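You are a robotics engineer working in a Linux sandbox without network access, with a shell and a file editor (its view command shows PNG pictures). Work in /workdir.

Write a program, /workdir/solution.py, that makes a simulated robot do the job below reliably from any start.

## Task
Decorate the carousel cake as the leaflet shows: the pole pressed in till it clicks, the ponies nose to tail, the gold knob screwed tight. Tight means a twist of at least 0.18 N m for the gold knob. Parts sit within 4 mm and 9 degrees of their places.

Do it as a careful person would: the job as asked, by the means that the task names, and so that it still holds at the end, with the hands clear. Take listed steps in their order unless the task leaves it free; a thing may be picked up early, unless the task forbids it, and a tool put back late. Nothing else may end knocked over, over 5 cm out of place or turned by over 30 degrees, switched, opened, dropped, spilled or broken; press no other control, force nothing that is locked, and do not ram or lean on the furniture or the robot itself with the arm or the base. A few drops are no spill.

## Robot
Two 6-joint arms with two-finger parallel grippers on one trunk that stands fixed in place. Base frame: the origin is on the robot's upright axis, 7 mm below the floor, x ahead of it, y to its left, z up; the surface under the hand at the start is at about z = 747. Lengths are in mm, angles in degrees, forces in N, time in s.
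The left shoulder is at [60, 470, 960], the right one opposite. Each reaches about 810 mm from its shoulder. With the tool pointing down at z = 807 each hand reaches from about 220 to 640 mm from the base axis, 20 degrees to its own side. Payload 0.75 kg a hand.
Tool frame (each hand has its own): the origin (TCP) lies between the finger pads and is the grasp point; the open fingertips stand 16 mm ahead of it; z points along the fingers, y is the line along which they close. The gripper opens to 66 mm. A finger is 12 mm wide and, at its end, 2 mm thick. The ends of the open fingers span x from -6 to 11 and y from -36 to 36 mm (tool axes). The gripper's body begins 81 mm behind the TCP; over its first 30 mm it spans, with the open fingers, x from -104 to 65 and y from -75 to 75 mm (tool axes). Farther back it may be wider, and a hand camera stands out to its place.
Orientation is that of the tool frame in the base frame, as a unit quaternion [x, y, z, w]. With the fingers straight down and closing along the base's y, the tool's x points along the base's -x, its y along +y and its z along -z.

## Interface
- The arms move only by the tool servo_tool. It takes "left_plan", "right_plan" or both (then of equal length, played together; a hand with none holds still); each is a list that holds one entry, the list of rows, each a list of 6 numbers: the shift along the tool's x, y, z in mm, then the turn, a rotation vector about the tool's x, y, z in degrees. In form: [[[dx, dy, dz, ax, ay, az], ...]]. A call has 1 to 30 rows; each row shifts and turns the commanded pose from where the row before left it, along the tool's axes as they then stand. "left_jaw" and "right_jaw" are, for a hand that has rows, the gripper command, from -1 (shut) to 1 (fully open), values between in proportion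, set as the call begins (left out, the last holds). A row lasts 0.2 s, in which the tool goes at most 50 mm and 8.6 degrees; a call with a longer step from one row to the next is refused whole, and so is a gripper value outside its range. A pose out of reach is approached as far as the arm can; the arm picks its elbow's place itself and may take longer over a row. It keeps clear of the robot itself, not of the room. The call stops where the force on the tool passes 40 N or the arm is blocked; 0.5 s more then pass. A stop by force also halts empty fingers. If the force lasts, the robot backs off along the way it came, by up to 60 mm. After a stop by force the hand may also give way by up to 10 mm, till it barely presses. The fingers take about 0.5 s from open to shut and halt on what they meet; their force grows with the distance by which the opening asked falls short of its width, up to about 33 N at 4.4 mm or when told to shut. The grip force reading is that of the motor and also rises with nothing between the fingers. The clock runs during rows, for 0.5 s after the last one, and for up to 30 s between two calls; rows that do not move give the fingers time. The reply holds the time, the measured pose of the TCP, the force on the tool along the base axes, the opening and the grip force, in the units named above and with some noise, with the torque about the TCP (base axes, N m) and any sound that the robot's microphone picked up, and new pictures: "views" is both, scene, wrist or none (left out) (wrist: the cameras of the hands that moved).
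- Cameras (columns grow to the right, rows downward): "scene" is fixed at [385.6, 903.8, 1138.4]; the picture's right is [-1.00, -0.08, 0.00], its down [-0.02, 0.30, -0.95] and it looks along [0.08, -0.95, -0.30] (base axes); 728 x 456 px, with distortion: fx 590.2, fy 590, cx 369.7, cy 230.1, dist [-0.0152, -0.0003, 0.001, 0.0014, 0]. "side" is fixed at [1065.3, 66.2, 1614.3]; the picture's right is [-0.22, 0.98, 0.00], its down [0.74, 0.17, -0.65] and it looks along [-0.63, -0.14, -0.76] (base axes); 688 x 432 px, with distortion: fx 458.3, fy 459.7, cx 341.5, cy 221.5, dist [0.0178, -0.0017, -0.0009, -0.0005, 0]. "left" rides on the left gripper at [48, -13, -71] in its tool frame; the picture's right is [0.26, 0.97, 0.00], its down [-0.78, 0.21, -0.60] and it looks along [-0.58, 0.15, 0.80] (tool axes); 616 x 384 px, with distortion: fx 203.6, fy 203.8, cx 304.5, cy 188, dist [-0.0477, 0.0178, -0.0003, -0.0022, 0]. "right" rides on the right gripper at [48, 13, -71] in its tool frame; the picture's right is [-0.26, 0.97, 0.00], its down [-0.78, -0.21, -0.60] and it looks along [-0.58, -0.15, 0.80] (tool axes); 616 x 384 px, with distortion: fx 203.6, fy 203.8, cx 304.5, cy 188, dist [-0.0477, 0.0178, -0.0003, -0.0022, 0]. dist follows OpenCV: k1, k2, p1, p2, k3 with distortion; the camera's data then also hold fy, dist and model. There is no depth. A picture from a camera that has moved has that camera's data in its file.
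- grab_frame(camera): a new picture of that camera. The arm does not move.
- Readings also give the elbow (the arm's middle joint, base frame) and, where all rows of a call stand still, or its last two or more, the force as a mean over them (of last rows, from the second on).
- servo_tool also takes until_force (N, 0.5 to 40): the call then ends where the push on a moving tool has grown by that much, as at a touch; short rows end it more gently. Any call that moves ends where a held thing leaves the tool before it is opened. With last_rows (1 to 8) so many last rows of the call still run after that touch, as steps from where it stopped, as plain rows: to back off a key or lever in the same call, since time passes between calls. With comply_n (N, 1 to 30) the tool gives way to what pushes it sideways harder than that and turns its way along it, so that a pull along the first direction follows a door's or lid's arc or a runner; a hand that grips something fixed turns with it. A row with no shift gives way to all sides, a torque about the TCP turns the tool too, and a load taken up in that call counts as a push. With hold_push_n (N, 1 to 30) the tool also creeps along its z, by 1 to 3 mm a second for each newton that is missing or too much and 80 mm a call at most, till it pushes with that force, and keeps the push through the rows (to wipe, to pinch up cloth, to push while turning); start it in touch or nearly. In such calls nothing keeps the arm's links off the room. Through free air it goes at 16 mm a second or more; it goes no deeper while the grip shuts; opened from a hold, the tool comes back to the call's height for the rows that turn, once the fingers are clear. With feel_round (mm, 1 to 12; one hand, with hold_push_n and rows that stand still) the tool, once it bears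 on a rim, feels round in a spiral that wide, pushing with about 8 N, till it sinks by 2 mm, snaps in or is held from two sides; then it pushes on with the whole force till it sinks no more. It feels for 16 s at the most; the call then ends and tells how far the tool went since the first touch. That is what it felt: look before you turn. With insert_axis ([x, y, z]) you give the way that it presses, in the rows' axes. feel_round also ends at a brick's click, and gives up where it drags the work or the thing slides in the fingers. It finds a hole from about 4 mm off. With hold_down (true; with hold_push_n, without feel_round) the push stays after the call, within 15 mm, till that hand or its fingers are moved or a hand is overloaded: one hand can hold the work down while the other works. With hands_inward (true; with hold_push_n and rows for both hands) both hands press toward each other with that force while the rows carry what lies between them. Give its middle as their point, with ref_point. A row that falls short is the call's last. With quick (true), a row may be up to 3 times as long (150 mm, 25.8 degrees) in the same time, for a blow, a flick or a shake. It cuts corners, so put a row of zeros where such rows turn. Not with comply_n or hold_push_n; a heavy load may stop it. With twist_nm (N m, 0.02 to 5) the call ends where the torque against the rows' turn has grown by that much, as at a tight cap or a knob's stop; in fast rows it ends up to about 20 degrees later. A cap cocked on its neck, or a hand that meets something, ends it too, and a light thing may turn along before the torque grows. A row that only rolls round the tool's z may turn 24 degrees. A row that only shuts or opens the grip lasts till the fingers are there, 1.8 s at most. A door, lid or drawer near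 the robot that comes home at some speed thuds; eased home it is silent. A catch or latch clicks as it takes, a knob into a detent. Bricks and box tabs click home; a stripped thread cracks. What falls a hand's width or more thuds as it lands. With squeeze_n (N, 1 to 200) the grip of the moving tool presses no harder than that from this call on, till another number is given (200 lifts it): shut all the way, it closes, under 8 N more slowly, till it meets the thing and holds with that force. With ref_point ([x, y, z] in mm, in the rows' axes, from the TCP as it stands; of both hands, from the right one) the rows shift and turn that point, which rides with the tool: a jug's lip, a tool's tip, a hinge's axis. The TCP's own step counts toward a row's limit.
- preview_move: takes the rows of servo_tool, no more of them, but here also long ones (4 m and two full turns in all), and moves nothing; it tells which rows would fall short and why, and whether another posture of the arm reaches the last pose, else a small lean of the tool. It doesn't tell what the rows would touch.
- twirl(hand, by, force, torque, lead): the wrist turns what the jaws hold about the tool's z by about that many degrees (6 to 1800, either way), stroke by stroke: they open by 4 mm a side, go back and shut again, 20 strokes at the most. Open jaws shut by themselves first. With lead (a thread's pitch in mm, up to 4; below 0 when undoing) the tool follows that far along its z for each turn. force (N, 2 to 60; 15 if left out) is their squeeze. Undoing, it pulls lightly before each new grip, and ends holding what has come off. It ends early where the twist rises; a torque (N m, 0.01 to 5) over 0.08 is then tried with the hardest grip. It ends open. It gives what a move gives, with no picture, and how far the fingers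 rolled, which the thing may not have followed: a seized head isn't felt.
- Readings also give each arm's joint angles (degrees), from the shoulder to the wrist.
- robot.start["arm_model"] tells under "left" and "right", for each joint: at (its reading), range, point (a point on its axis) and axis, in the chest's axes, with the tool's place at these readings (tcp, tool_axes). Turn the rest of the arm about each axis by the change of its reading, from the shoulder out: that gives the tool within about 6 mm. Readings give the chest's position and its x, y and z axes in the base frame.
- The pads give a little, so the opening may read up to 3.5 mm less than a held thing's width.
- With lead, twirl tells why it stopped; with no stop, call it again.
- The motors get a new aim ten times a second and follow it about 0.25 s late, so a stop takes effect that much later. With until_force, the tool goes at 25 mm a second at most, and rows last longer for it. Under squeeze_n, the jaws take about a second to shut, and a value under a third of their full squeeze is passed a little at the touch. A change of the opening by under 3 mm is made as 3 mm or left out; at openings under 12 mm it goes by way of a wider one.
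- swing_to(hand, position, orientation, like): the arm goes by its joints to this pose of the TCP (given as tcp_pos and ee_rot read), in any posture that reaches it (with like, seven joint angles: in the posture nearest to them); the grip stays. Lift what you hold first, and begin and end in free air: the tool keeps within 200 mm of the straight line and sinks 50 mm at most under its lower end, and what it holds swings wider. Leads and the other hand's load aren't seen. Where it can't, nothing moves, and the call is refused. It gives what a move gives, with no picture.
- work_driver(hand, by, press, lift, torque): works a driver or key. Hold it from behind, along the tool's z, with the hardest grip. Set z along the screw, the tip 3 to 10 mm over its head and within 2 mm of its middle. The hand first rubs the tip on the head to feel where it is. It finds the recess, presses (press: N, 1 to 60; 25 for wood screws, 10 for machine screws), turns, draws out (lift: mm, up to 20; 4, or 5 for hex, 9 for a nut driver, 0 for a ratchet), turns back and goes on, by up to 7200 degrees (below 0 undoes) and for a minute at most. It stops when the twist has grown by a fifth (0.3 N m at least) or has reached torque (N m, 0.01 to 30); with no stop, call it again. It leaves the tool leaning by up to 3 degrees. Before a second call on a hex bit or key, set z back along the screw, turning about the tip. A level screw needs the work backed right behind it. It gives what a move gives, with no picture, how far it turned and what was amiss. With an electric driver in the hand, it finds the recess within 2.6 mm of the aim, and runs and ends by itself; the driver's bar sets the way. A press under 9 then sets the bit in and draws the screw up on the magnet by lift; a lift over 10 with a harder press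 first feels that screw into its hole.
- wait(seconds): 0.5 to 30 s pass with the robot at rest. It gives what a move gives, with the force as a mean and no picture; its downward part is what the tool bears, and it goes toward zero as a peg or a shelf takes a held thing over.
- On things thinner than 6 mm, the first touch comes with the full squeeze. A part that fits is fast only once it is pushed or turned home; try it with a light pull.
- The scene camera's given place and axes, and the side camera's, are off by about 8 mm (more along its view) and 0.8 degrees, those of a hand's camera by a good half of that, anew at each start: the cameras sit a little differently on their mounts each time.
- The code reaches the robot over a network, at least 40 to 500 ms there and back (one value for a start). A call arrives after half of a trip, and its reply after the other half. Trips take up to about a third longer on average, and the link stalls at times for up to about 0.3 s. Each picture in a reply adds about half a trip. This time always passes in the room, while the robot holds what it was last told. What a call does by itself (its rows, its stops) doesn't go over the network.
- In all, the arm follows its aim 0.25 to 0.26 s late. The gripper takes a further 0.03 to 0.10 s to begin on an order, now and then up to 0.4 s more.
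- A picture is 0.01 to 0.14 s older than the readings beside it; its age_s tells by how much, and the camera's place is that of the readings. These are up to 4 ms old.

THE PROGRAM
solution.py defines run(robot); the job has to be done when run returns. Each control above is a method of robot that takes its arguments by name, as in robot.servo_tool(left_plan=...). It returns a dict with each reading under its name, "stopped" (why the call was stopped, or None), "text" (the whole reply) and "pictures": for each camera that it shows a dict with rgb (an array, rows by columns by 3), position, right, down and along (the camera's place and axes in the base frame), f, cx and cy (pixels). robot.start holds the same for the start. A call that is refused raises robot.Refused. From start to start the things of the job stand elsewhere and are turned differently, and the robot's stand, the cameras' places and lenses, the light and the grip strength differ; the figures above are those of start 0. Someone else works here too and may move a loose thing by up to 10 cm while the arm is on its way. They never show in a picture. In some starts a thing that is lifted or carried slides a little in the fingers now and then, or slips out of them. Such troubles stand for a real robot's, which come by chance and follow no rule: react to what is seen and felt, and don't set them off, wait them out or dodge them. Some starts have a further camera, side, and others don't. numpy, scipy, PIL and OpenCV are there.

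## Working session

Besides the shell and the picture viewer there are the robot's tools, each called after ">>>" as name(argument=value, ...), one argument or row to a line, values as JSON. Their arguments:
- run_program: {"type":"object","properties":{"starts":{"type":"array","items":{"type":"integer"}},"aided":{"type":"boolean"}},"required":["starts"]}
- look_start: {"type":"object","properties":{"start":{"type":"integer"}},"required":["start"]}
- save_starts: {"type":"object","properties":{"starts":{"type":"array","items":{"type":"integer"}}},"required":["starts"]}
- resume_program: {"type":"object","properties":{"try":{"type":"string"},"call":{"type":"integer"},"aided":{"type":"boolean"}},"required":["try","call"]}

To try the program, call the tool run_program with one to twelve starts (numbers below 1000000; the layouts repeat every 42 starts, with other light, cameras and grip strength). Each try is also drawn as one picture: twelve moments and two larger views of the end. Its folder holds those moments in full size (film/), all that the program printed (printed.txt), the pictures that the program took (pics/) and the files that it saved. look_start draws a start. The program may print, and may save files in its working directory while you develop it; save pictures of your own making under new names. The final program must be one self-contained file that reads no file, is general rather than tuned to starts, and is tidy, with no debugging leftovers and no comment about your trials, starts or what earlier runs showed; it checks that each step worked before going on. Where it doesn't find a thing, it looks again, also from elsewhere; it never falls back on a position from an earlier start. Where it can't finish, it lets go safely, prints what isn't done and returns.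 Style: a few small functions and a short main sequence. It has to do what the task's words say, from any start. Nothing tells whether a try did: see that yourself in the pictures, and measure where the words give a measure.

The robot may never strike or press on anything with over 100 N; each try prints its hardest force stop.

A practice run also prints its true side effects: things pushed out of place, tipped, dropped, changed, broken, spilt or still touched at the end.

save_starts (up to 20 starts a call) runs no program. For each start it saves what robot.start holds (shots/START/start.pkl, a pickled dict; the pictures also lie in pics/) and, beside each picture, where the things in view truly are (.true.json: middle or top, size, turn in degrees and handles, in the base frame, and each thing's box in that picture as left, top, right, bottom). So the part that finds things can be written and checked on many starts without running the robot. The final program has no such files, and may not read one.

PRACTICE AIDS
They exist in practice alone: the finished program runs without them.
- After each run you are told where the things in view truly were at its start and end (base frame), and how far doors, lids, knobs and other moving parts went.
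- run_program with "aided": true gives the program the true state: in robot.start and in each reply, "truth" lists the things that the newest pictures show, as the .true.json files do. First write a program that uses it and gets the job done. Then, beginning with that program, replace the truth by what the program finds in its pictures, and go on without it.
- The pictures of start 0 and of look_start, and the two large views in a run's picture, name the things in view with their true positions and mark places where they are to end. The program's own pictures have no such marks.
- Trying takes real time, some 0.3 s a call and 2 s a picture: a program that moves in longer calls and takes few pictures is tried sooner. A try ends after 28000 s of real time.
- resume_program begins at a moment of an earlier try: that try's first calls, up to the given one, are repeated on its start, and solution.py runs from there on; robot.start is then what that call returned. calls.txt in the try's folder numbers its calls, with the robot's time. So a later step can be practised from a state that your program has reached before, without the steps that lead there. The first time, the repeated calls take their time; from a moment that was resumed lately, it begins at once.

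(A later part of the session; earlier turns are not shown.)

```bash
cd /workdir && cat src/e_calibrate.py src/f_scene.py
```

```text
# ---------------------------------------------------------------- calibration

# Place of the tool, azimuth and lean, mirrored for the right hand.
SURVEY = [(250, 80, 1020, 0, 3), (330, 180, 1000, -35, 25), (410, 140, 1000, -40, 4), (470, 210, 1010, -105, 10),
          (480, 320, 1000, 0, -8), (400, 240, 1010, 70, 12), (520, 480, 1000, -10, -5), (470, 560, 1000, -80, 25),
          (330, 330, 1040, -40, 48), (250, 380, 1010, 5, 3)]


def features(view):
    """The directions (camera axes) and descriptors of the small features in a view."""
    def ray(pixels):
        flat = (pixels - [340, 240]) / 600
        square = (flat ** 2).sum(-1, keepdims=True)
        return np.concatenate([2 * flat, 1 - square], -1) / (1 + square)

    source = view.project_local(ray(np.dstack(np.meshgrid(np.arange(680.0), np.arange(480.0)))))
    grey = cv2.remap(cv2.cvtColor(view.rgb, cv2.COLOR_RGB2GRAY), source.astype(np.float32), None, cv2.INTER_CUBIC,
                     borderMode=cv2.BORDER_REPLICATE)
    sift = cv2.SIFT_create(2000, contrastThreshold=0.012, enable_precise_upscale=True)
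    spots, looks = sift.detectAndCompute(grey, view.shows(source).astype(np.uint8))
    small = np.array([spot.size < 9 for spot in spots])
    return ray(np.array([spot.pt for spot in spots]))[small], np.sqrt(looks / looks.sum(1)[:, None])[small]


def match_features(views):
    """Rows of two view numbers and the two directions in which they show the same feature of the room."""
    found, rows = [features(view) for view in views], []
    for (i, (rays, looks)), (j, (other_rays, other_looks)) in combinations(enumerate(found), 2):
        similar = looks @ other_looks.T
        each, partner = np.arange(len(looks)), similar.argmax(1)
        mutual, best = similar.argmax(0)[partner] == each, similar[each, partner]
        similar[each, partner] = 0
        on_hand = norm(rays - other_rays[partner], axis=1) < 0.02
        good = mutual & (1 - best < 0.6 * (1 - similar.max(1))) & ~on_hand
        rows.append(np.c_[np.full((good.sum(), 2), [i, j]), rays[good], other_rays[partner[good]]])
    return np.concatenate(rows)


def calibrate(arms, readings, views):
    """Find the arms' faults that make the lines of sight to each feature meet; readings and views go by arm."""
    matches = match_features(sum(views, []))
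    first, second = matches[:, :2].T.astype(int)

    def misses(faults):
        cameras = np.concatenate(list(map(Arm.camera_at, arms, readings, np.split(faults, 2))))
        one = np.einsum("nij,nj->ni", cameras[first, :3, :3], matches[:, 2:5])
        two = np.einsum("nij,nj->ni", cameras[second, :3, :3], matches[:, 5:])
        base = cameras[first, :3, 3] - cameras[second, :3, 3]
        across, other = np.cross(base, one), np.cross(base, two)
        return views[0][0].focus[0] * (across * two).sum(1) / np.sqrt((across ** 2 + other ** 2).sum(1))

    spread = np.tile(FAULT_SPREAD, 2)
    faults = 0 * spread
    for scale in (10, 8, 6, 4, 3, 2, 1.5, 1, 0.7, 0.5, 0.4) + (0.3,) * 6:
        miss = misses(faults)
        slopes = np.transpose([(misses(faults + 1e-4 * axis) - miss) / 1e-4 for axis in np.eye(len(faults))])
        weight = 1 / (scale + miss ** 2 / (4 * scale)) ** 2
        matrix = slopes.T @ (slopes * weight[:, None]) + np.diag(spread ** -2.0)
        faults -= np.linalg.solve(matrix, slopes.T @ (weight * miss) + faults / spread ** 2)
    return np.split(faults, 2)


def adopt_faults(arm, faults, readings, views):
    """Take on the faults, measure where the fingertips are, and give the views their true poses."""
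    for view in views:
        view.pose, view.blockers = arm.mount @ from_row(faults), []
    arm.faults, arm.tips = faults, fit_shape(FINGERTIPS, np.eye(4), [1, 1, 2, 0, 0, 0], views, [], -1e4)[0]
    for view, reading in zip(views, readings):
        view.pose = arm.camera_at(reading, faults)
        view.blockers = arm.bodies(reading + joint_error(faults, reading), arm.opening, False)


def lookouts(arm, aside=0, higher=0):
    return [arm.solve_nearest(shift(x, arm.side * y - 60 + aside, z + higher) @ pointing(arm.side * azimuth, lean))
            for x, y, z, azimuth, lean in SURVEY]


def survey(arms):
    """Look over the table with both hands from high up, calibrate them, and give the views."""
    readings, views = np.zeros((2, len(SURVEY), 6)), [[], []]
    for arm in arms[::-1]:
        arm.sweep([HOME])
    for index, arm in enumerate(arms):
        for number, joints in enumerate(lookouts(arm)):
            arm.sweep([joints])
            views[index].append(arm.snap())
            readings[index, number] = arm.reading
        arm.sweep([HOME])
    for share in zip(arms, calibrate(arms, readings, views), readings, views):
        adopt_faults(*share)
    return sum(views, [])


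# ---------------------------------------------------------------- finding the things

GRID = 4.0
CLEARLY_SEEN, FAINTLY_SEEN = 0.58, 0.36
REDNESS = np.array([0, 1, -1])
WORK_AREA = (170, -820), (960, 680)


@dataclass(eq=False)
class Thing:
    kind: Kind
    pose: np.ndarray
    base: "Thing" = None    # what it stands in or on
    height: float = 0.0     # at which its foot rests there
    lost: bool = False
    done: bool = False

    @property
    def place(self):
        return self.pose[:3, 3]

    def is_at(self, pose):
        """Whether it stands there, however it is turned. A thing that goes in deep is centred by its place."""
        error = inv(pose) @ self.pose
        return norm(error[:3, 3]) < (7 if self.kind.depth > 5 else 3.5) and tilt_of(error) < 9

    def sits(self, pose):
        return self.is_at(pose) and abs(wrap(yaw_of(inv(pose) @ self.pose), self.kind.period or 1)) < 5


class Mosaic:
    """The views laid together from above: how much each spot at a height over the table has a colour."""

    def __init__(self, views, known, table, low, high):
        self.masks, self.layers = {view: view.uncovered(known) for view in views}, {}
        self.grid = np.dstack(np.meshgrid(*map(np.arange, low, high, (GRID, GRID)), table, indexing="ij"))

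    def layer(self, height, colour):
        if (height, colour) not in self.layers:
            total, count = 0.0, 0.7
            for view, mask in self.masks.items():
                pixels = view.project(self.grid + height * UP).astype(np.float32)
                tones = view.tones(pixels)
                weight = cv2.remap(mask, pixels, None, cv2.INTER_NEAREST) * (1 - likeness(tones, COLOUR["hand"]))
                total, count = total + weight * likeness(tones, colour) ** 2, count + weight
            self.layers[height, colour] = total / count
        return self.layers[height, colour]

    def match(self, shape, pose):
        """For each spot, how much more the shape's colours show within its outline than round it."""
        points, colours = shape.top_view(pose, GRID)
        met, rise = np.isfinite(points[..., 2]), 8 * (1 + shape.radius // 100)
        distance, nearest = ndimage.distance_transform_edt(~met, return_indices=True)
        heights, colours = np.round(points[..., 2][tuple(nearest)] / rise) * rise, colours[tuple(nearest)]
        marks, halo = met & (colours != COLOUR["unknown"]), ~met & (distance < 3.5)
        kernel = (marks / marks.sum() - halo / halo.sum()).astype(np.float32)
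        return sum(cv2.filter2D(self.layer(height, colour), -1, kernel * (heights == height) * (colours == colour))
                   for height, colour in set(zip(heights[marks], colours[marks])))

    def candidates(self, shape, postures, count):
        """The likeliest poses of the shape."""
        scores = np.array([self.match(shape, pose) for pose in postures])
        best = scores.max(0)
        for _ in range(count):
            i, j = np.unravel_index(best.argmax(), best.shape)
            yield shift(*self.grid[i, j]) @ postures[scores[:, i, j].argmax()]
            best[norm(self.grid - self.grid[i, j], axis=-1) < 20] = 0

    def table_spots(self):
        """Points on the table top, well inside its edges."""
        patches = ndimage.label(ndimage.binary_opening(self.layer(0, COLOUR["table"]) > 0.4, iterations=2))[0]
        cells = np.argwhere(patches.T == np.bincount(patches[patches > 0]).argmax())
        top = cv2.fillConvexPoly(np.zeros(patches.shape, np.uint8), cv2.convexHull(cells.astype(np.int32)), 1)
        return self.grid[::3, ::3][ndimage.binary_erosion(top, iterations=8)[::3, ::3]]


def postures(kind):
    """The ways in which a thing may stand on the table, and those in which it may lie there."""
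    standing = [] if kind in HOLES else [np.eye(4)]
    lying = [turn("x", roll) @ shift(z=-kind.shape.middle[2]) for roll in (90, -90)[:1 + bool(kind.period)]]
    lying = [shift(z=kind.shape.size[1] / 2) @ pose for pose in lying if kind.grips and not kind.wide]
    step = min(30, 900 / kind.shape.radius) + 3
    return ([turn("z", yaw) @ pose for pose in standing for yaw in np.arange(0, kind.period or 1, step)],
            [turn("z", yaw) @ pose for pose in lying for yaw in np.arange(0, 360, step / 2)])


class Scene:
    """Where the arms, the table and the things on it are."""

    def __init__(self, arms):
        self.arms, self.ground, self.table, self.spots = arms, Thing(PLINTH, np.eye(4)), 742.0, None
        self.things = [self.ground] + [Thing(kind, np.eye(4), lost=True) for kind in KIT]

    def __getitem__(self, kind):
        return next(thing for thing in self.things if thing.kind is kind)

    def on(self, base):
        return [thing for thing in self.things if thing.base is base]

    def bodies(self, *but):
        return [(thing.kind.shape, thing.pose) for thing in self.things if not thing.lost and thing not in but]

    def other(self, arm):
        return self.arms[arm is self.arms[0]]

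    def cloud(self, *but):
        return np.concatenate([apply(pose, shape.cloud) for shape, pose in self.bodies(*but)])

    def look(self, arm):
        view, other = arm.snap(), self.other(arm)
        view.blockers += other.bodies(other.joints, other.opening)
        if arm.held:
            self.move(arm.held, arm.tool @ arm.grip)
        return view

    def locate(self, thing, views, spread, frame=None):
        """Correct a thing's pose from the views, if need be by a wider search. False if they do not show it."""
        start, others, needed = thing.pose, self.bodies(thing), FAINTLY_SEEN
        for scale in (1, 2.5):
            pose, seen = fit_shape(thing.kind.shape, start, np.multiply(spread, scale), views, others, self.table, frame)
            if seen > needed:
                self.move(thing, pose)
                needed = seen + 0.1
            if seen > CLEARLY_SEEN:
                break
        return needed > FAINTLY_SEEN

    def move(self, thing, pose):
        """Give a thing a new pose; what stands on it goes along."""
        for other in self.on(thing):
            self.move(other, pose @ inv(thing.pose) @ other.pose)
        thing.pose = pose

    def put(self, thing, base, seat):
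        """Note that a thing is at this pose in the frame of its base."""
        self.move(thing, base.pose @ seat)
        thing.base, thing.height, thing.lost = base, base.height + seat[2, 3], False

    def vacant(self, thing, pose):
        middle = apply(pose, thing.kind.shape.middle)
        return all(norm(apply(other, shape.middle) - middle) > 12 for shape, other in self.bodies(thing))

    def best_fit(self, thing, poses, spread, views):
        """The best of the fits that begin at these poses; None unless the views bear it out."""
        fits = [fit_shape(thing.kind.shape, pose, spread, views, self.bodies(thing), self.table)
                for pose in poses if self.vacant(thing, pose)]
        fits = [(pose, seen) for pose, seen in fits
                if seen > CLEARLY_SEEN and self.vacant(thing, pose) and right_tint(thing.kind, pose, views)]
        return max(fits, key=lambda fit: fit[1])[0] if fits else None

    def try_poses(self, thing, base, poses, spread, views):
        pose = self.best_fit(thing, poses, spread, views) if thing.lost else None
        if pose is not None:
            self.put(thing, base, inv(base.pose) @ pose)


def right_tint(kind, pose, views):
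    """False for a pony at whose pose the views show sugar of the other colour."""
    if kind not in (PINK_PONY, WHITE_PONY):
        return True
    points = apply(pose, [[(-11, 0, 41), (8, 0, 38), (11, 0, 49), (15, 0, 55)]])
    tones = np.concatenate([view.tones(view.project(points))[view.shows(view.project(points))] for view in views])
    pink = np.average(tones @ REDNESS, weights=likeness(tones, COLOUR["sugar"]) ** 2) > 0.12
    return pink == (kind is PINK_PONY)


def search_holes(scene, thing, views):
    kind, holes = HOLES[thing.kind]
    holder, spread = scene[kind], [1.5, 1.5, 1, 2.5, 2.5, 20 * bool(thing.kind.period)]
    for hole in holes:
        poses = [holder.pose @ upright(hole, yaw + 30) for yaw in np.arange(0, thing.kind.period or 1, 60)]
        scene.try_poses(thing, holder, poses, spread, views)


def search_table(scene, thing, views):
    kind, mosaic = thing.kind, Mosaic(views, scene.bodies(), scene.table, *WORK_AREA)
    spreads = [5, 5, 8 if kind is CAKE else 1.5, 0, 0, 5 * bool(kind.period)], [5, 5, 1.5, 3, 3, 5]
    for poses, spread in zip(postures(kind), spreads):
        if thing.lost and poses:
            scene.try_poses(thing, scene.ground, mosaic.candidates(kind.shape, poses, 6), spread, views)


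def search_cake(scene, views):
    """Find the cake, keeping its rings' numbers, and take the table's height from it."""
    cake = scene[CAKE]
    yaw = yaw_of(cake.pose)
    search_table(scene, cake, views)
    if not cake.lost:
        scene.move(cake, upright(cake.place, yaw + wrap(yaw_of(cake.pose) - yaw, CAKE.period)))
        scene.table = cake.place[2]
        scene.spots = Mosaic(views, [], scene.table, *WORK_AREA).table_spots()


def search(scene, views):
    """Look in the views for the things that are lost. Gives those that still are."""
    if scene[CAKE].lost:
        search_cake(scene, views)
    for thing in scene.things:
        if thing.lost and thing.kind in HOLES:
            search_holes(scene, thing, views)
        if thing.lost and thing.kind is not CAKE:
            search_table(scene, thing, views)
    return [thing for thing in scene.things if thing.lost]


def saddle_misfit(scene, pose, views):
    """With the deck at this pose, how badly the red of the ponies' saddles agrees with the views."""
    scene.move(scene[DECK], pose)
    region, misfit = np.mgrid[-9:9:3, -9:10:3, 39:50:5].reshape(3, -1).T, 0
    points = np.array([apply(pose @ seat, region) for seat in PONY_SEATS])
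    for view in views:
        pixels, colours = view.project(points), trace(view, scene.bodies(), points.reshape(-1, 3), scene.table)[1]
        seen, expected = (np.sqrt((red & view.shows(pixels)).sum(1) + 1) for red in
                          (view.tones(pixels) @ REDNESS > 0.4, colours.reshape(6, -1) == COLOUR["red"]))
        misfit += (np.where(seen < expected, 1, 0.08) * (seen - expected) ** 2).sum()   # other things are red too
    return misfit


def follow_deck(scene, views):
    """See how the deck has spun on the pole; the ponies on it tell its sockets apart."""
    start = scene[DECK].pose
    pose = scene.best_fit(scene[DECK], start @ turn("z", [0, -15, 15, 30]), [1.5, 1.5, 0.7, 0.5, 0.5, 4], views)
    if pose is not None:
        back = yaw_of(inv(pose) @ start)
        poses = pose @ turn("z", back - wrap(back, 60) + np.arange(0, 360, 60))
        scene.move(scene[DECK], min(poses, key=lambda pose: saddle_misfit(scene, pose, views)
                                    + np.sqrt(abs(yaw_of(inv(start) @ pose)) / 2)))
    return pose is not None
```

```bash
cd /workdir && cat src/g_plan.py src/h_route.py
```

```text
# ---------------------------------------------------------------- planning

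PAD = np.array([2.25, 0.0, 11.0])
SPARE, HOPELESS, TURN_STEP = 10, 25, 7.5
AZIMUTHS, LEANS = np.arange(0, 360, TURN_STEP), np.arange(-21, 71, 7)


def crowding(bodies, points, table, margin):
    """A cost that is 0 while the bodies keep that margin from the points and the table, and great if they touch."""
    gaps = np.concatenate([np.r_[shape.gaps(apply(inv(pose), points), margin),
                                 min((shape.points @ pose[2, :3]).min() + pose[2, 3] - table, margin)]
                           for shape, pose in bodies])
    return ((1 - gaps / margin) ** 2).sum() + 10 * np.maximum(1 - gaps, 0).sum()


def strain(joints):
    """A cost for joint angles near or past their limits."""
    margin = joint_margin(joints)
    return np.where(margin < 0, np.inf, (np.maximum(20 - margin, 0) / 12) ** 2 + (joints[..., 3] / 150) ** 2)


@lru_cache(maxsize=None)
def grips_on(kind):
    """The tool's poses in the frame of a gripped thing, by height, lean and azimuth."""
    return np.array([[shift(z=height + 5 * cos(lean) + 5 * abs(sin(lean))) @ pointing(AZIMUTHS, lean) @ shift(*-PAD)
                      for lean in LEANS] for height in kind.grips])


@lru_cache(maxsize=None)
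def own_costs(kind, side):
    """How awkward each grip is on a thing by itself; the foot of a thin one should show to the hand's camera."""
    grips, hand = grips_on(kind), hand_shape(kind.width + SPARE, side)
    costs = np.array([crowding([(hand, grip)], kind.shape.cloud, -np.inf, 12) for grip in grips.reshape(-1, 4, 4)])
    if not kind.stands:
        eyes = grips.reshape(-1, 4, 4)[:, :3] @ [48, -13 * side, -71, 1]
        costs += 2.0 * np.array([kind.shape.cast(eye, unit(3 * UP - eye)[None])[0][0] < norm(eye) - 18 for eye in eyes])
    rank = np.arange(len(grips))[:, None, None]
    return np.reshape(costs, grips.shape[:3]) - min(costs) + ((LEANS[:, None] - 15) / 60) ** 2 + 0.2 * rank


def place_costs(scene, arm, thing, pose, rise):
    """How awkward each grip is for the arm, with the thing at that pose and risen above it."""
    tools, points = pose @ grips_on(thing.kind), scene.cloud(thing)
    joints, points = arm.solve(tools), points[norm(points - pose[:3, 3], axis=1) < 400]
    costs = np.maximum(strain(joints), strain(arm.solve(shift(z=rise) @ tools)))
    for index in zip(*np.nonzero(costs + own_costs(thing.kind, arm.side) < HOPELESS)):
        costs[index] += crowding(arm.bodies(joints[index], thing.kind.width + SPARE), points, scene.table, 12)
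    return costs


def obstacles(scene, arm):
    other = scene.other(arm)
    return np.concatenate([scene.cloud(arm.held)] + [apply(pose, shape.cloud)
                                                     for shape, pose in other.bodies(other.joints, other.opening)])


def travel(scene, arm, goal, opening=None):
    """Go to these joint angles by the route that keeps the hand and its load best clear of everything."""
    points, width = obstacles(scene, arm), opening or arm.opening

    def raised(joints, height):
        tool = arm.tool_at(joints)
        joints = arm.solve_nearest(shift(z=max(scene.table + height - tool[2, 3], 0)) @ tool, 600)
        return np.clip(joints, JOINT_LOW - 3, JOINT_HIGH + 3)

    def cost(route):
        total = 0
        for start, end in zip([arm.joints] + route, route):
            for joints in stretch(start, end, 20, 8):
                load = [(arm.held.kind.shape, arm.tool_at(joints) @ arm.grip)] if arm.held else []
                total += 0.02 + crowding(arm.bodies(joints, width) + load, points, scene.table, 30)
        return total

    routes = [[raised(arm.joints, height), *detour, raised(goal, height), goal]
              for height in (130, 190, 250, 310, 370, 430) for detour in ([], [raised(HOME, height)])]
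    arm.sweep(min([[goal]] + routes, key=cost), **(arm.jaw(opening) if opening else {}))


def free_spots(scene, thing):
    """Poses on the table, clear of everything else, at which a thing can change hands."""
    room = KDTree(scene.cloud(thing)[:, :2]).query(scene.spots[:, :2])[0] - thing.kind.shape.size[0] / 2
    spots, room = scene.spots[room > 12], room[room > 12]
    spans = np.array([norm((spots - arm.stand[:3, 3])[:, :2], axis=1) for arm in scene.arms])
    best = {(np.max(spans + [[bias], [-bias]], axis=0) - 2 * np.minimum(room, 60)).argmin() for bias in (-70, 0, 70)}
    return [upright(spots[index]) for index in best]


def move_costs(costs, own, station, yaw):
    """From a station and yaw of the thing: the cost of one move, by arm, end station, end yaw and grip.

    A move within a station turns the thing where it stands, so the grip must suit every yaw on the way.
    """
    ends, half = costs + 1, len(AZIMUTHS) // 2
    ahead, behind = np.split(np.roll(costs[:, station], -yaw, 1), [half], axis=1)
    arcs = [np.maximum.accumulate(ahead, 1), np.maximum.accumulate(behind[:, ::-1], 1)[:, ::-1]]
    ends[:, station] = np.roll(np.concatenate(arcs, 1) + abs(wrap(AZIMUTHS))[:, None] / 200, yaw, 1)
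    return ends + (own + costs[:, station, yaw] + 1.5)[:, None, None]


def best_moves(scene, thing, stations, goal):
    """The least cost of moving a thing from the first station (base, pose) to the goal, and the first move."""
    kind, yaws = thing.kind, range(len(AZIMUTHS))
    own = np.array([own_costs(kind, arm.side).ravel() for arm in scene.arms], np.float32)
    costs = [[place_costs(scene, arm, thing, pose, kind.depth + 6 if number == goal else 25)
              for number, (_, pose) in enumerate(stations)] for arm in scene.arms]
    costs = np.stack([np.roll(costs, -yaw, -1).reshape(2, len(stations), -1) for yaw in yaws], 2).astype(np.float32)
    steps = np.array([[move_costs(costs, own, station, yaw).min((0, 3)) for yaw in yaws]
                      for station in range(len(stations))])
    remaining = np.full(steps.shape[:2], np.inf)
    remaining[goal, AZIMUTHS % (kind.period or TURN_STEP) == 0] = 0
    for _ in range(3):
        remaining = np.minimum(remaining, (steps + remaining).min((2, 3)))
    yaw = round(yaw_of(inv(stations[0][1]) @ thing.pose) / TURN_STEP)
    total = move_costs(costs, own, 0, yaw) + remaining[..., None]
    arm, station, yaw, grip = np.unravel_index(total.argmin(), total.shape)
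    base, pose = stations[station]
    return total.min(), (scene.arms[arm], grips_on(kind).reshape(-1, 4, 4)[grip], base, pose @ turn("z", AZIMUTHS[yaw]))


def next_move(scene, thing, base, goal, relays):
    """Arm, grip, base and pose for the next move of a thing on its way to the goal."""
    stations = [(thing.base, thing.pose)] * (not thing.is_at(goal)) + [(base, goal)]
    cost, move = best_moves(scene, thing, stations, len(stations) - 1)
    if cost > 7 and thing.kind.stands:
        spots = [(scene.ground, spot) for spot in free_spots(scene, thing)]
        spots += [(base, base.pose @ seat) for seat in relays]
        cost, move = best_moves(scene, thing, stations + spots, len(stations) - 1)
    if cost > 2 * HOPELESS:
        raise Trouble(f"no hand can bring the {thing.kind.name} to its place")
    return move
```

```bash
cd /workdir && cat src/i_handle.py src/j_job.py
```

```text
# ---------------------------------------------------------------- handling

STILL = np.zeros(6)
BACKED_OFF = shift(z=-40)


def park(scene, arm):
    if abs(arm.joints - HOME).max() > 5:
        travel(scene, arm, HOME)


def check(scene, thing, views, stray=1.5):
    """See a thing, and correct its pose."""
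    lies = tilt_of(thing.pose) > 20
    level = thing.base is scene.ground and not lies
    scene.move(thing, shift(z=thing.height - thing.place[2]) @ thing.pose)
    if level:
        scene.move(thing, upright(thing.place, yaw_of(thing.pose)))
    lean, spin = 1.2 * (not level), atan2(2 * stray, max(thing.kind.shape.size[:2])) * bool(thing.kind.period or lies)
    if thing.kind is DECK and thing.base is scene[POLE]:
        seen = follow_deck(scene, views)
    else:
        seen = scene.locate(thing, views, [stray, stray, 0.7, lean, lean, spin])
    if not seen:
        raise Trouble(f"the {thing.kind.name} is not where it should be")


def reach_for(scene, arm, thing, grip):
    """Bring the open fingers round a thing, looking at it on the way."""
    park(scene, scene.other(arm))
    travel(scene, arm, arm.solve_nearest(thing.pose @ grip @ BACKED_OFF), thing.kind.width + SPARE + 2)
    check(scene, thing, [scene.look(arm)], 2)
    arm.settle(arm.tool_at(arm.solve_nearest(thing.pose @ grip @ shift(z=-20))), 2.5, PAD)
    arm.settle(thing.pose @ grip, 1, PAD)


def gripped(arm, thing):
    return -4 < arm.opening - thing.kind.width < 2


def grasp(arm, thing):
    arm.send([STILL], squeeze_n=thing.kind.squeeze, **arm.jaw(0))
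    if not gripped(arm, thing):
        raise Trouble(f"the fingers missed the {thing.kind.name}")
    arm.held, arm.grip = thing, inv(arm.tool) @ thing.pose


def release(arm, thing):
    """Open the fingers and draw them back from the thing."""
    arm.held = None
    arm.follow([arm.joints] * 2, **arm.jaw(max(arm.opening, thing.kind.width + SPARE)))
    arm.glide(arm.tool @ BACKED_OFF, 8)


def swivel(arm, angle, **options):
    """Turn the held thing about its own axis."""
    pose = arm.tool @ arm.grip
    angles = np.linspace(0, angle, int(abs(angle) / 4) + 2)[1:]
    arm.follow([arm.solve_nearest(pose @ turn("z", part) @ inv(arm.grip)) for part in angles], **options)


def look_ahead(scene, arm, base, mouth, grip):
    """See from two sides where the base is, before a wide thing in the hand hides it."""
    views = []
    for angle in (-40 * arm.side, 0):
        travel(scene, arm, arm.solve_nearest(mouth @ upright(20 * UP, angle) @ grip, 595), 66)
        views.append(scene.look(arm))
    check(scene, base, views)


def aim(scene, arm, base):
    """See how the held thing lies in the fingers, and where the base is."""
    thing, views = arm.held, [scene.look(arm)]
    pads = upright(apply(arm.tool, PAD), yaw_of(arm.tool @ turn("z", 90)))
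    if not scene.locate(thing, views, [1.5, 1, 0.7, 1.5, 1.5, 3 * bool(thing.kind.period)], pads):
        raise Trouble(f"the {thing.kind.name} is not as it was in the fingers")
    arm.grip = inv(arm.tool) @ thing.pose
    if base is not scene.ground and not thing.kind.wide:
        check(scene, base, views)


def lower(arm, goal, pushes):
    """Lower the held thing to a pose, pushing a little harder at each try. Gives how far it stays above."""
    for push in pushes:
        arm.glide(goal @ inv(arm.grip), 3, push=push)
        gap = (inv(goal) @ arm.tool @ arm.grip)[2, 3]
        if gap < 1:
            break
    return gap


def set_down(scene, arm, base, seat, back=False):
    """Carry the held thing over its seat on the base and lower it there. Back where it stood it may go unseen."""
    thing, pushes = arm.held, (0.5, 1.5, 2.5)
    depth = 0 if base is scene.ground else thing.kind.depth

    def above(height):
        return shift(z=height) @ base.pose @ seat if base is scene.ground else base.pose @ seat @ shift(z=height)

    def hover(height, tolerance):
        goal = above(depth + height) @ inv(arm.grip)
        if norm((goal - arm.tool)[:2, 3]) > 30:
            raise Trouble(f"the place for the {thing.kind.name} has moved")
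        arm.settle(goal, tolerance, arm.grip[:3, 3])

    lift, thing.base = 35 + thing.kind.depth * (thing.base is scene[POLE]), None
    arm.glide(shift(z=lift) @ arm.tool, 8)
    travel(scene, arm, arm.solve_nearest(above(depth + 20) @ inv(arm.grip)))
    for _ in range(4):
        hover(12, 3)
        with suppress(*[Trouble] * back):
            aim(scene, arm, base)
        hover(4, 0.9)
        if lower(arm, above(max(depth - 9, 0)), pushes) < 2.5:
            break
        arm.glide(shift(z=15) @ arm.tool, 1.5)
        arm.send([STILL] * 25)
    else:
        raise Trouble(f"the {thing.kind.name} does not go into its place")
    scene.put(thing, base, seat)
    for height in np.arange(0, depth - 9, 20)[::-1]:
        lower(arm, above(height), pushes)


def look_round(scene):
    """Look over the table till everything that is not built in is seen again, where it was or elsewhere."""
    for aside in (0, 50, -50):
        views = []
        for arm in scene.arms:
            park(scene, scene.other(arm))
            for joints in lookouts(arm, aside, 70 * (scene[POLE].base is scene[CAKE])):
                travel(scene, arm, joints, 66)
                views.append(scene.look(arm))
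        for thing in scene.things[1:]:
            if not thing.lost:
                try:
                    check(scene, thing, views)
                except Trouble:
                    thing.lost = thing.base is scene.ground or not scene.on(thing) and not thing.done
        lost = search(scene, views)
        if not lost:
            return
    raise Trouble(f"the {lost[0].kind.name} is nowhere to be seen")


def move(scene, arm, thing, grip, base, pose, fasten):
    """Take a thing and set it at a pose on the base. If that fails, put it back and draw the hand clear."""
    origin, seat = (thing.base, inv(thing.base.pose) @ thing.pose), inv(base.pose) @ pose
    stays = thing.is_at(pose)
    park(scene, scene.other(arm))
    if thing.kind.wide and base is not scene.ground and not stays:
        look_ahead(scene, arm, base, pose @ shift(z=thing.kind.depth), grip)
    try:
        reach_for(scene, arm, thing, grip)
        grasp(arm, thing)
        if stays:
            swivel(arm, yaw_of(inv(thing.pose) @ pose))
            scene.put(thing, base, seat)
        else:
            set_down(scene, arm, base, seat)
        if fasten:
            fasten(arm)
    except Trouble:
        if thing.base is None and gripped(arm, thing):
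            set_down(scene, arm, *origin, back=True)
        raise
    finally:
        if thing.base is None:
            scene.put(thing, base, seat)
        release(arm, thing)
    views = [scene.look(arm)]
    if base.kind in (CAKE, DECK):
        check(scene, base, views)
    check(scene, thing, views)


def bring(scene, thing, base, seat, relays=(), fasten=None):
    """Move a thing, in as many moves as it takes, till it is seen at its seat on the base."""
    for _ in range(8):
        arm, grip, holder, pose = next_move(scene, thing, base, base.pose @ seat, relays)
        try:
            move(scene, arm, thing, grip, holder, pose, holder is base and fasten)
        except Trouble as trouble:
            print(f"Looking again: {trouble}.")
            look_round(scene)
        thing.done = thing.sits(base.pose @ seat)
        if thing.done:
            return
    raise Trouble(f"the {thing.kind.name} is not in its place")


# ---------------------------------------------------------------- the job

PITCH = 1.5


def spans(scene, points):
    """The level distances of the points from the two shoulders."""
    return np.array([norm((points - arm.stand[:3, 3])[..., :2], axis=-1) for arm in scene.arms])


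def slide_cake(scene, cost):
    """Slide the cake, its socket caged between the open fingers, to the free place where the cost is least."""
    look_round(scene)
    cake = scene[CAKE]
    ways = np.mgrid[-170:171:5, -80:81:5, 0:1].reshape(3, -1).T
    ways = ways[abs(ways[:, 1]) <= 0.6 * abs(ways[:, 0])]
    others = KDTree(scene.cloud(cake, *scene.on(cake))[:, :2])
    room = np.min([others.query((cake.place + share * ways)[:, :2])[0] for share in (0.25, 0.5, 0.75, 1)], axis=0) - 142
    way = ways[np.argmin(cost(cake.place + ways) + 20 * np.maximum(14 - room, 0) + 0.05 * norm(ways, axis=1))]
    if norm(way) < 10:
        return
    start = upright(cake.place, atan2(way[1], way[0]))
    costs = np.array([own_costs(CAKE, arm.side) + place_costs(scene, arm, cake, start, 25)
                      + place_costs(scene, arm, cake, shift(*way) @ start, 25) for arm in scene.arms])
    costs[..., AZIMUTHS % 180 != 90] = np.inf
    number, *index = np.unravel_index(costs.argmin(), costs.shape)
    arm, grip = scene.arms[number], inv(cake.pose) @ start @ grips_on(CAKE)[tuple(index)]
    reach_for(scene, arm, cake, grip)
    for part in [*np.linspace(0 * way, way + 6 * unit(way), int(norm(way) / 20) + 2)[1:], way]:
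        arm.glide(shift(*part) @ cake.pose @ grip, 5)
    scene.move(cake, shift(*way) @ cake.pose)
    arm.glide(arm.tool @ BACKED_OFF, 8)
    arm.glide(shift(z=100) @ arm.tool)
    if not scene.locate(cake, [scene.look(arm)], [4, 4, 0.5, 0, 0, 3]):
        raise Trouble("the cake did not slide")


def set_meringues(scene):
    cake = scene[CAKE]
    home = cake.place

    def fill(rings, relays=()):
        for ring in rings:
            loose = [thing for thing in scene.things
                     if thing.kind is (YELLOW_MERINGUE, PINK_MERINGUE)[ring % 2] and not thing.done]
            meringue = min(loose, key=lambda thing: norm(thing.place - home + [200, 0, 0]))
            bring(scene, meringue, cake, shift(*RINGS[ring]), [shift(*RINGS[relay]) for relay in relays])

    fill((4, 5))
    slide_cake(scene, lambda places: sum(np.maximum(spans(scene, places + RINGS[ring]).min(0), 570) for ring in (0, 7)))
    fill((0, 7, 1, 6), relays=(2, 3))
    slide_cake(scene, lambda places: spans(scene, places).max(0) + 100 * np.maximum(norm(places - home, axis=1) - 36, 0))
    fill((2, 3))


def press_home(arm):
    """Press the held pole down, harder and harder, till it clicks."""
    start = arm.tool
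    for push in range(6, 40, 4):
        if "snap" not in arm.heard:
            arm.glide(shift(z=(arm.tool - start)[2, 3]) @ start, push=push)
    arm.follow([arm.joints], push=0.1)


def set_pole(scene):
    for _ in range(3):
        bring(scene, scene[POLE], scene[CAKE], shift(z=68), fasten=press_home)
        if any("snap" in arm.heard for arm in scene.arms):
            scene[POLE].pose = scene[CAKE].pose @ shift(z=68)
            return
    raise Trouble("the pole did not click")


def set_deck(scene):
    bring(scene, scene[DECK], scene[POLE], shift(z=34))


def set_barrel(scene):
    bring(scene, scene[BARREL], scene[POLE], shift(z=50))


def set_ponies(scene):
    for socket in (0, 1, 5, 2, 4, 3):
        loose = [thing for thing in scene.things if thing.kind is (WHITE_PONY, PINK_PONY)[socket % 2] and not thing.done]
        pony = min(loose, key=lambda thing: spans(scene, thing.place).min())
        bring(scene, pony, scene[DECK], PONY_SEATS[socket])


def set_canopy(scene):
    bring(scene, scene[CANOPY], scene[POLE], upright(122 * UP, 22.5))


def longest_stroke(scene, knob):
    """The arm, the grip and the angle of the longest clockwise turn that a hand can give the knob."""
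    costs = np.array([own_costs(KNOB, arm.side) + place_costs(scene, arm, knob, knob.pose, 10) for arm in scene.arms])
    steps = np.cumprod([np.roll(costs < 3.5, step, -1) for step in range(len(AZIMUTHS))], axis=0).sum(0)
    number, *index = np.unravel_index(steps.argmax(), steps.shape)
    return scene.arms[number], grips_on(KNOB)[tuple(index)], (steps.max() - 1) * TURN_STEP


def turn_knob(scene):
    """Give the knob one stroke. True if it ends with the twist asked for, or with the whole carousel turning along."""
    knob, canopy = scene[KNOB], scene[CANOPY]
    knob.pose, firm = upright(knob.place), False
    arm, grip, angle = longest_stroke(scene, knob)
    try:
        reach_for(scene, arm, knob, grip)
        knob.pose = upright(knob.place)
        grasp(arm, knob)
        for part in np.diff(np.linspace(0, angle, int(angle / 55) + 2)):
            before = canopy.pose
            swivel(arm, -part, push=1.5, twist_nm=0.22)
            scene.locate(canopy, [scene.look(arm)], [1.5, 1.5, 0.5, 0.3, 0.3, 6])
            firm = bool(arm.reply["stopped"]) or abs(yaw_of(inv(before) @ canopy.pose)) > 5
            if firm:
                break
        knob.height = max(knob.height - PITCH * angle / 360, canopy.height + 35.5)
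    finally:
        release(arm, knob)
    return firm


def screw_knob(scene):
    knob, firm_strokes = scene[KNOB], 0
    bring(scene, knob, scene[CANOPY], shift(z=41))
    for _ in range(50):
        try:
            firm_strokes = firm_strokes + 1 if turn_knob(scene) else 0
        except Trouble as trouble:
            print(f"Looking again: {trouble}.")
            look_round(scene)
        if firm_strokes >= 2 and norm(knob.place - scene[CANOPY].place) < 38:
            return
    raise Trouble("the knob does not get tight")


def set_flag(scene):
    scene[KNOB].pose = upright(scene[KNOB].place, yaw_of(scene[CAKE].pose))
    bring(scene, scene[FLAG], scene[KNOB], upright(13.5 * UP, -90))


def find_parts(scene):
    if search(scene, survey(scene.arms)):
        look_round(scene)


def run(robot):
    scene = Scene([Arm(robot, "left", 1), Arm(robot, "right", -1)])
    steps = [find_parts, set_meringues, set_pole, set_deck, set_barrel, set_ponies, set_canopy, screw_knob, set_flag]
    try:
        while steps:
            steps[0](scene)
            steps.pop(0)
        print("The cake is decorated.")
    except (Trouble, robot.Refused) as trouble:
        print(f"Stopped: {trouble}. Not done:", ", ".join(step.__name__.replace("_", " ") for step in steps))
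    for arm in scene.arms:
        with suppress(Trouble, robot.Refused):
            park(scene, arm)
```

```bash
cd /workdir && cat dev/hook.py; cat dev/replay.py; cat lg; cat build.sh; cat dev/ed.py
```

```text
import pickle,time,os,sys
np.set_printoptions(precision=2,suppress=True,linewidth=200)
LOG=open('log.txt','w',buffering=1);T0=time.time();CALLS=[0];PANELS=[]
KINDS={k.name:k for k in list(globals().values()) if isinstance(k,Kind)}
_SW=swivel;_RUN=run;SEEN=[];TRUE=[[]];DY=[0]
def truth(p,d):
    for x in TRUE[0]:
        if norm(np.array(x['centre'])[:2]-p[:2])<d: log('    TRUTH',x['name'],np.array(x['centre']),x['yaw'],x['tilt'])
def log(*a): print('[%d]'%CALLS[0],*a,file=LOG)
class Proxy:
    def __init__(s,robot): s.r=robot;s.start=robot.start;s.Refused=robot.Refused
    def __getattr__(s,name):
        def call(**kw):
            r=getattr(s.r,name)(**kw);CALLS[0]+=1
            extra={k:v for k,v in r.items() if k not in s.start and 'mean force' not in k and 'allow a turn' not in k and k not in('taken','truth')}
            if extra or r['stopped']: log('REPLY',name,extra,r['stopped'])
            if r.get('truth'):
                TRUE[0]=r['truth'];y=[int(x['yaw']) for x in r['truth'] if 'deck' in x['name'] and 830<x['centre'][2]<872]
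                if y and abs(wrap(y[0]-DY[0]))>2: log('DECK truly',y[0]);DY[0]=y[0]
            return r
        return call
def save_state(scene,**more):
    T=scene.things;ix=lambda t:None if t is None else T.index(t)
    pickle.dump(dict(calls=CALLS[0],table=scene.table,things=[(t.kind.name,t.pose,ix(t.base)) for t in T],done=[t.done for t in T],height=[t.height for t in T],more=more,extra={k:v for k,v in vars(scene).items() if k not in('arms','things','table','views','ground')},arms=[(a.faults,a.tips,a.command,a.mount,ix(a.held),a.grip) for a in scene.arms]),open(f'state_{CALLS[0]}.pkl','wb'));log('STATE saved','%.0fs'%(time.time()-T0))
def load_state(robot,f):
    D=pickle.load(open(f,'rb'));st=dict(robot.r.wait(seconds=.5));st['pictures']=pickle.load(open('/workdir/shots/0/start.pkl','rb'))['pictures'];robot.start=st
    scene=Scene([Arm(robot,'left',1),Arm(robot,'right',-1)]);scene.table=D['table'];CALLS[0]=D['calls']+1;vars(scene).update(D['extra'])
    T=scene.things=[Thing(KINDS[n],p) for n,p,_ in D['things']]
    for t,(_,_,b) in zip(T,D['things']): t.base=None if b is None else T[b]
    for a,x in zip(scene.arms,D['arms']): a.faults,a.tips,a.command,a.mount,h,a.grip=x;a.command=a.command+a.reading*(a.command[2]<10);a.held=None if h is None else T[h]
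    for t,d in zip(T,D.get('done',[])): t.done=d
    for t,d in zip(T,D.get('height',[t.place[2] for t in T])): t.height=d
    scene.ground=T[0];return scene
def overlay(view,body,others,table,label,size=300):
    s,p=body;o=Outline(view,s,p,others,table);px=view.project(apply(p,s.points));px=np.clip(px,0,view.rgb.shape[1::-1])
    c=(px.min(0)+px.max(0))/2;half=np.ptp(px,axis=0).max()/2+14;k=size/2/half
    im=cv2.warpAffine(view.rgb[...,::-1],np.array([[-k,0,size/2+k*c[0]],[0,-k,size/2+k*c[1]]]),(size,size),flags=cv2.INTER_CUBIC)
    if len(o.points):
        off,cl,_=o.measure(p,2)
        for a,ok in zip(o.pixels(p),(cl>.15)&(abs(off)<1.3)): cv2.circle(im,tuple(((size/2-k*(a-c))*4).round().astype(int)),3,(0,255,0) if ok else (255,0,255),-1,cv2.LINE_AA,2)
    cv2.putText(im,label,(3,14),0,.45,(0,0,0),3);cv2.putText(im,label,(3,14),0,.45,(0,255,255));return im
def _locate(self,thing,views,spread,frame=None):
    before=thing.pose;others=self.bodies(thing);snap=[(t.kind.name,t.pose) for t in self.things];ok=_L(self,thing,views,spread,frame);pose,seen=LAST[0]
    log('  locate',thing.kind.name,len(views),'seen %.2f'%seen,'' if ok else 'FAILED','d',(pose-before)[:3,3],'dtilt %.1f'%tilt_of(inv(before)@pose),'at',pose[:3,3],'tilt %.1f yaw %.1f'%(tilt_of(pose),yaw_of(pose)))
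    os.makedirs('fit',exist_ok=True);n=f'fit/{CALLS[0]:04d}_{len(os.listdir("fit")):04d}'
    for k,v in enumerate(views[:2]*(len(views)<4)): cv2.imwrite(f'{n}_{k}.jpg',overlay(v,(thing.kind.shape,pose),others,self.table,'%d %s %.2f'%(CALLS[0],thing.kind.name,seen)))
    pickle.dump((snap,self.things.index(thing),[getattr(v,'n',None) for v in views],spread,frame,self.table),open(n+'.pkl','wb'))
    return ok
_L=Scene.locate;Scene.locate=_locate;LAST=[0];_F=fit_shape
def fit_shape(*a): LAST[0]=_F(*a);SEEN.append(LAST[0][1]);return LAST[0]
_K=Scene.look
def _look(self,arm):
    v=_K(self,arm);v.n=CALLS[0];os.makedirs('view',exist_ok=True);o=self.other(arm)
    cv2.imwrite(f'view/{v.n:04d}.png',v.rgb[::-1,::-1,::-1]);pickle.dump((v.focus,v.centre,v.lens,v.pose,[p for _,p in v.blockers],arm.opening,o.opening,o.side),open(f'view/{v.n:04d}.pkl','wb'));return v
Scene.look=_look

def wrap_fn(name,after):
    f=globals()[name]
    def g(*a,**k):
        r=f(*a,**k);after(r,*a,**k);return r
    g.__name__=name;globals()[name]=g
wrap_fn('best_moves',lambda r,S,t,st,g:log('PLAN',t.kind.name,len(st),'cost %.1f'%r[0],r[1][0].name,'lean %.0f h %.0f'%(180-tilt_of(r[1][1]),apply(r[1][1],PAD)[2]),'from',t.place.round(),'to',r[1][2].kind.name,r[1][3][:3,3].round(),'turn %.0f'%yaw_of(inv(t.pose)@r[1][3])))
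wrap_fn('bring',lambda r,S,*a,**k:save_state(S))
wrap_fn('slide_cake',lambda r,S,*a:(log('CAKE at',S[CAKE].place),save_state(S)))
wrap_fn('grasp',lambda r,a,t:log('  grasp opening',a.opening))
def _sits(t,p):
    r=_SI(t,p);log('  sits',t.kind.name,r,to_row(inv(p)@t.pose));return r
_SI=Thing.sits;Thing.sits=_sits
def _settle(self,goal,tol,point=(0,0,0)):
    c=CALLS[0];IN[0]=1;_S(self,goal,tol,point);IN[0]=0;log('  settle',tol,'calls',CALLS[0]-c,'err',apply(self.tool,point)-apply(goal,point))
_S=Arm.settle;Arm.settle=_settle;IN=[0]
def _glide(self,goal,*a,**k):
    _G(self,goal,*a,**k);p=self.grip[:3,3] if self.held else PAD
    if not IN[0]: log('  glide',k,'err',apply(self.tool,p)-apply(goal,p),'F',self.reply[self.name+'_force'],'open',self.opening)
_G=Arm.glide;Arm.glide=_glide
def _try(self,thing,*a):
    SEEN.clear();r=_BF(self,thing,*a)
    if SEEN: log('FOUND' if thing.lost else '  follow',thing.kind.name,np.sort(SEEN)[::-1][:2],*(('none',) if r is None else (r[:3,3],'tilt %.1f yaw %.1f'%(tilt_of(r),yaw_of(r)))))
    return r
_BF=Scene.best_fit;Scene.best_fit=_try
def _trouble(self,msg): log('TROUBLE',msg);Exception.__init__(self,msg)
Trouble.__init__=_trouble
wrap_fn('find_parts',lambda r,S:save_state(S))
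wrap_fn('look_round',lambda r,S:save_state(S))
wrap_fn('screw_knob',lambda r,S:save_state(S))
wrap_fn('follow_deck',lambda r,S,v:log('  deck yaw %.1f'%yaw_of(S[DECK].pose)))
wrap_fn('longest_stroke',lambda r,*a:log('STROKE',r[0].name,'lean %.0f'%(180-tilt_of(r[1])),r[2]))
wrap_fn('turn_knob',lambda r,S:log('  firm',r))
def swivel(arm,angle,**o):
    p=arm.tool@arm.grip;_SW(arm,angle,**o);log('  swivel %.0f of %.0f'%(yaw_of(inv(p)@arm.tool@arm.grip),angle),'T',arm.reply[arm.name+'_wrist_torque'][2],arm.opening)
def run(robot):
    import resource
    try: _RUN(Proxy(robot))
    finally: pickle.dump(TRUE[0],open('truth_end.pkl','wb'));log('END %.0fs cpu %.0f mem %d'%(time.time()-T0,time.process_time(),resource.getrusage(0).ru_maxrss/1000))
import sys,os;sys.path.insert(0,'/workdir')
from dev.lib import *
import dev.lib as L
KINDS={k.name:k for k in vars(L).values() if isinstance(k,Kind)}
def rundir(r): return glob.glob(f'/workdir/runs/{r}')[0]
def view(run,n):
    f,c,lens,pose,B,o1,o2,side=pickle.load(open(f'{run}/view/{n:04d}.pkl','rb'));rgb=np.ascontiguousarray(cv2.imread(f'{run}/view/{n:04d}.png')[::-1,::-1,::-1])
    return View(dict(rgb=rgb,f=f[0],fy=f[1],cx=c[0]+.5,cy=c[1]+.5,dist=lens),pose,zip([hand_shape(round(o1)),FOREARM_SHAPE,hand_shape(round(o2),side),FOREARM_SHAPE],B))
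src=open('/workdir/dev/hook.py').read();exec(src[src.index('def overlay'):src.index('def _locate')])
class R_: pass
r_=R_();r_.start=pickle.load(open('/workdir/shots/0/start.pkl','rb'))
def state(run,n):
    f=max((f for f in glob.glob(run+'/state_*.pkl') if int(f.split('_')[-1][:-4])<=n),key=lambda f:int(f.split('_')[-1][:-4]));D=pickle.load(open(f,'rb'))
    S=Scene([Arm(r_,'left',1),Arm(r_,'right',-1)]);S.table=D['table'];vars(S).update(D['extra']);T=S.things=[Thing(KINDS[n],p) for n,p,_ in D['things']];S.ground=T[0]
    for t,(_,_,b),d,h in zip(T,D['things'],D['done'],D.get('height',[t.place[2] for t in T])): t.base=None if b is None else T[b];t.done=d;t.height=h
    for a,x in zip(S.arms,D['arms']): a.faults,a.tips,a.command,a.mount,h,a.grip=x;a.reading=a.command
    return S
def at_fit(run,n,k=0):
    S=state(run,n);snap,i,V,spread,frame,S.table=pickle.load(open(sorted(glob.glob(f'{run}/fit/{n:04d}_????.pkl'))[k],'rb'))
    for t,(_,p) in zip(S.things,snap): t.pose=p
    return S,S.things[i],[view(run,v) for v in V],spread,frame
#!/bin/bash
# lg RUN [from] [to] [grep -v pattern]
awk -F'[][]' -v a=${2:-0} -v b=${3:-99999} '$2>=a && $2<=b' /workdir/runs/$1/log.txt | grep -Ev "locate .* 20 seen [0-9.]+  d |STATE|${4:-FOUND}" | sed -E 's/ +/ /g; s/\[ /[/g; s/ \]/]/g; s/([0-9]\.[0-9])[0-9]+([] ])/\1\2/g' | cut -c1-150
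#!/bin/bash
# build.sh [extra files]: solution.py = src/*.py + extras
cd /workdir; cat $(LC_ALL=C ls src/*.py) "$@" > solution.py; python -m py_compile solution.py && wc -l solution.py
def sub(p,a,b):
    import glob;p=glob.glob('/workdir/'+p)[0];s=open(p).read();assert s.count(a)==1,(p,a,s.count(a));open(p,'w').write(s.replace(a,b))
```

```bash
cd /workdir && ls; ls runs | tail -12; ls runs/034*13* | head -50 | tr '\n' ' '; ls dev; cat dev/lib.py dev/judge.py dev/strokes.py dev/show.py; df -h . | tail -1
```

```text
__pycache__
build.sh
data
dev
lay.py
lg
mont.py
pics
runs
shots
solution.py
src
start0
tmp
030_start7
031_start7
032_start7
033_start12
033_start13
033_start14
034_start12
034_start13
034_start14
034_start15
034_start16
034_start17
calls.txt film film.png fit log.txt pics printed.txt solution.py state_1102.pkl state_1123.pkl state_134.pkl state_156.pkl state_200.pkl state_221.pkl state_269.pkl state_291.pkl state_333.pkl state_350.pkl state_394.pkl state_418.pkl state_44.pkl state_449.pkl state_484.pkl state_517.pkl state_536.pkl state_554.pkl state_575.pkl state_64.pkl state_652.pkl state_687.pkl state_707.pkl state_731.pkl state_757.pkl state_784.pkl state_92.pkl state_997.pkl truth_end.pkl view __pycache__
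c1.py
c2.py
c3.py
c4.py
c5.py
cal.py
cal2.py
dims.py
dims2.py
dims3.py
e1.py
e2.py
e3.py
e4.py
e5.py
e6.py
e7.py
e8.py
e9.py
ed.py
f1.py
fit1.py
hook.py
jsim.py
jtune.py
judge.py
kin.py
lib.py
observer.py
p1.py
p2.py
p3.py
plot.py
rect.py
replay.py
scenes.py
sfm.py
show.py
stiff.py
strokes.py
sub.py
t1.py
t2.py
t3.py
top.py
import glob,pickle,sys,time
exec(compile(''.join(open(f).read() for f in sorted(glob.glob('/workdir/src/*.py'))),'/workdir/tmp/all.py','exec'))
open('/workdir/tmp/all.py','w').write(''.join(open(f).read() for f in sorted(glob.glob('/workdir/src/*.py'))))
np.set_printoptions(precision=2,suppress=True,linewidth=170)
from dev.plot import sheet,panel
def overlay(view,bodies,table,size=400,others=[],centre=None,half=None,label=''):
    O=[(Outline(view,s,p,others+[b for b in bodies if b[1] is not p],table),p) for s,p in bodies];O=[(o,p) for o,p in O if len(o.points)]
    px=np.concatenate([o.pixels(p) for o,p in O]) if O else np.array([[100,0],[500,384.]])
    c=(px.min(0)+px.max(0))/2 if centre is None else view.project(np.array(centre,float));half=half or np.ptp(px,axis=0).max()/2+8;s=size/2/half
    im=cv2.warpAffine(view.rgb[...,::-1],np.array([[-s,0,size/2+s*c[0]],[0,-s,size/2+s*c[1]]]),(size,size),flags=cv2.INTER_CUBIC)
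    for o,p in O:
        off,cl,_=o.measure(p,2)
        for a,ok in zip(o.pixels(p),(cl>.15)&(abs(off)<1.3)): cv2.circle(im,tuple(((size/2-s*(a-c))*4).round().astype(int)),4,(0,255,0) if ok else (255,0,255),-1,cv2.LINE_AA,2)
    cv2.putText(im,label,(3,14),0,.45,(0,0,0),3);cv2.putText(im,label,(3,14),0,.45,(0,255,255));return im
import pickle,sys,glob,numpy as np
w=lambda a,p=360:(a+p/2)%p-p/2
for run in sorted(glob.glob('runs/'+sys.argv[1])):
    T=pickle.load(open(run+'/truth_end.pkl','rb'));g=lambda n:[t for t in T if n in t['name']]
    if not g('deck'): print(run,'no deck');continue
    d=g('deck')[0];c=g('cake')[0];s=f"{run[5:]} deck {w(d['yaw']-c['yaw'],60):.0f}/{d['tilt']} "
    for n in('canopy','flag'):
        for t in g(n): s+=f"{n} {w(t['yaw']-(c['yaw'] if n=='canopy' else w(c['yaw'],90)-90),45 if n=='canopy' else 360):.0f}/{t['tilt']} z{t['centre'][2]-c['centre'][2]:.0f} "
    s+='| ponies(yaw/tilt fwd,out)'
    for t in g('pony'):
        r=np.subtract(t['centre'],d['centre']);a=np.degrees(np.arctan2(r[1],r[0]));k=a-w(a-d['yaw'],60)
        s+=f" {w(t['yaw']-k-90):.0f}/{t['tilt']}({np.hypot(*r[:2])*np.sin(np.radians(a-k)):.0f},{np.hypot(*r[:2])-54:.0f})"
    s+=' | mer'
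    for t in g('meringue'):
        r=np.subtract(t['centre'],c['centre']);a=np.degrees(np.arctan2(r[1],r[0]));k=np.radians(a-w(a-c['yaw']-22.5,45))
        s+=f" {np.hypot(r[0]-122.4*np.cos(k),r[1]-122.4*np.sin(k)):.0f}/{t['tilt']}"
    print(s)
import re,sys,glob
for run in sorted(glob.glob('runs/'+sys.argv[1])):
    print('==',run);line='';deck=None;P=[];n=0
    for l in open(run+'/log.txt'):
        c=l[1:l.index(']')] if l[0]=='[' else c
        if 'STROKE' in l: n+=1;line and n<int(sys.argv[2]) and print(line);line=c+' '+''.join(l.split()[2][0]+l.split()[4])+':'
        if not line: continue
        if 'swivel' in l: w=l.split();line+=' %s/T%s'%(w[2][1:],w[6])
        if 'DECK truly' in l: line+=' [deck %s]'%l.split()[-1]
        if 'TROUBLE' in l: line+=' STOP'+''.join(re.findall(r'row (\d+)',l))
        if 'deck yaw' in l: deck=float(l.split()[-1]);line+=' ponies'
        if 'pony 20' in l: line+=' %d'%((float(l.split()[-1])-deck)%60-30)
    print(line)
import sys,glob,cv2,numpy as np;sys.path.insert(0,'/workdir')
from dev.plot import sheet
run,what=glob.glob(f'/workdir/runs/{sys.argv[1]}')[0],sys.argv[2];R=[[int(x) for x in a.split('-')] for a in sys.argv[3:]]
F=[f for f in sorted(glob.glob(f'{run}/{what}/*.[jp][pn]g')) if any(r[0]<=int(f.split('/')[-1][:4])<=r[-1] for r in R)];P=[]
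for f in F:
    im=cv2.imread(f)
    if what=='view': cv2.putText(im,f[-8:-4],(3,14),0,.5,(0,255,255))
    P.append(im)
print(len(P));sheet(P[:24 if what=='fit' else 9],min(len(P),6 if what=='fit' else 3),'/workdir/tmp/a.png')
/dev/vda        252G  5.0G   77G   7% /
```

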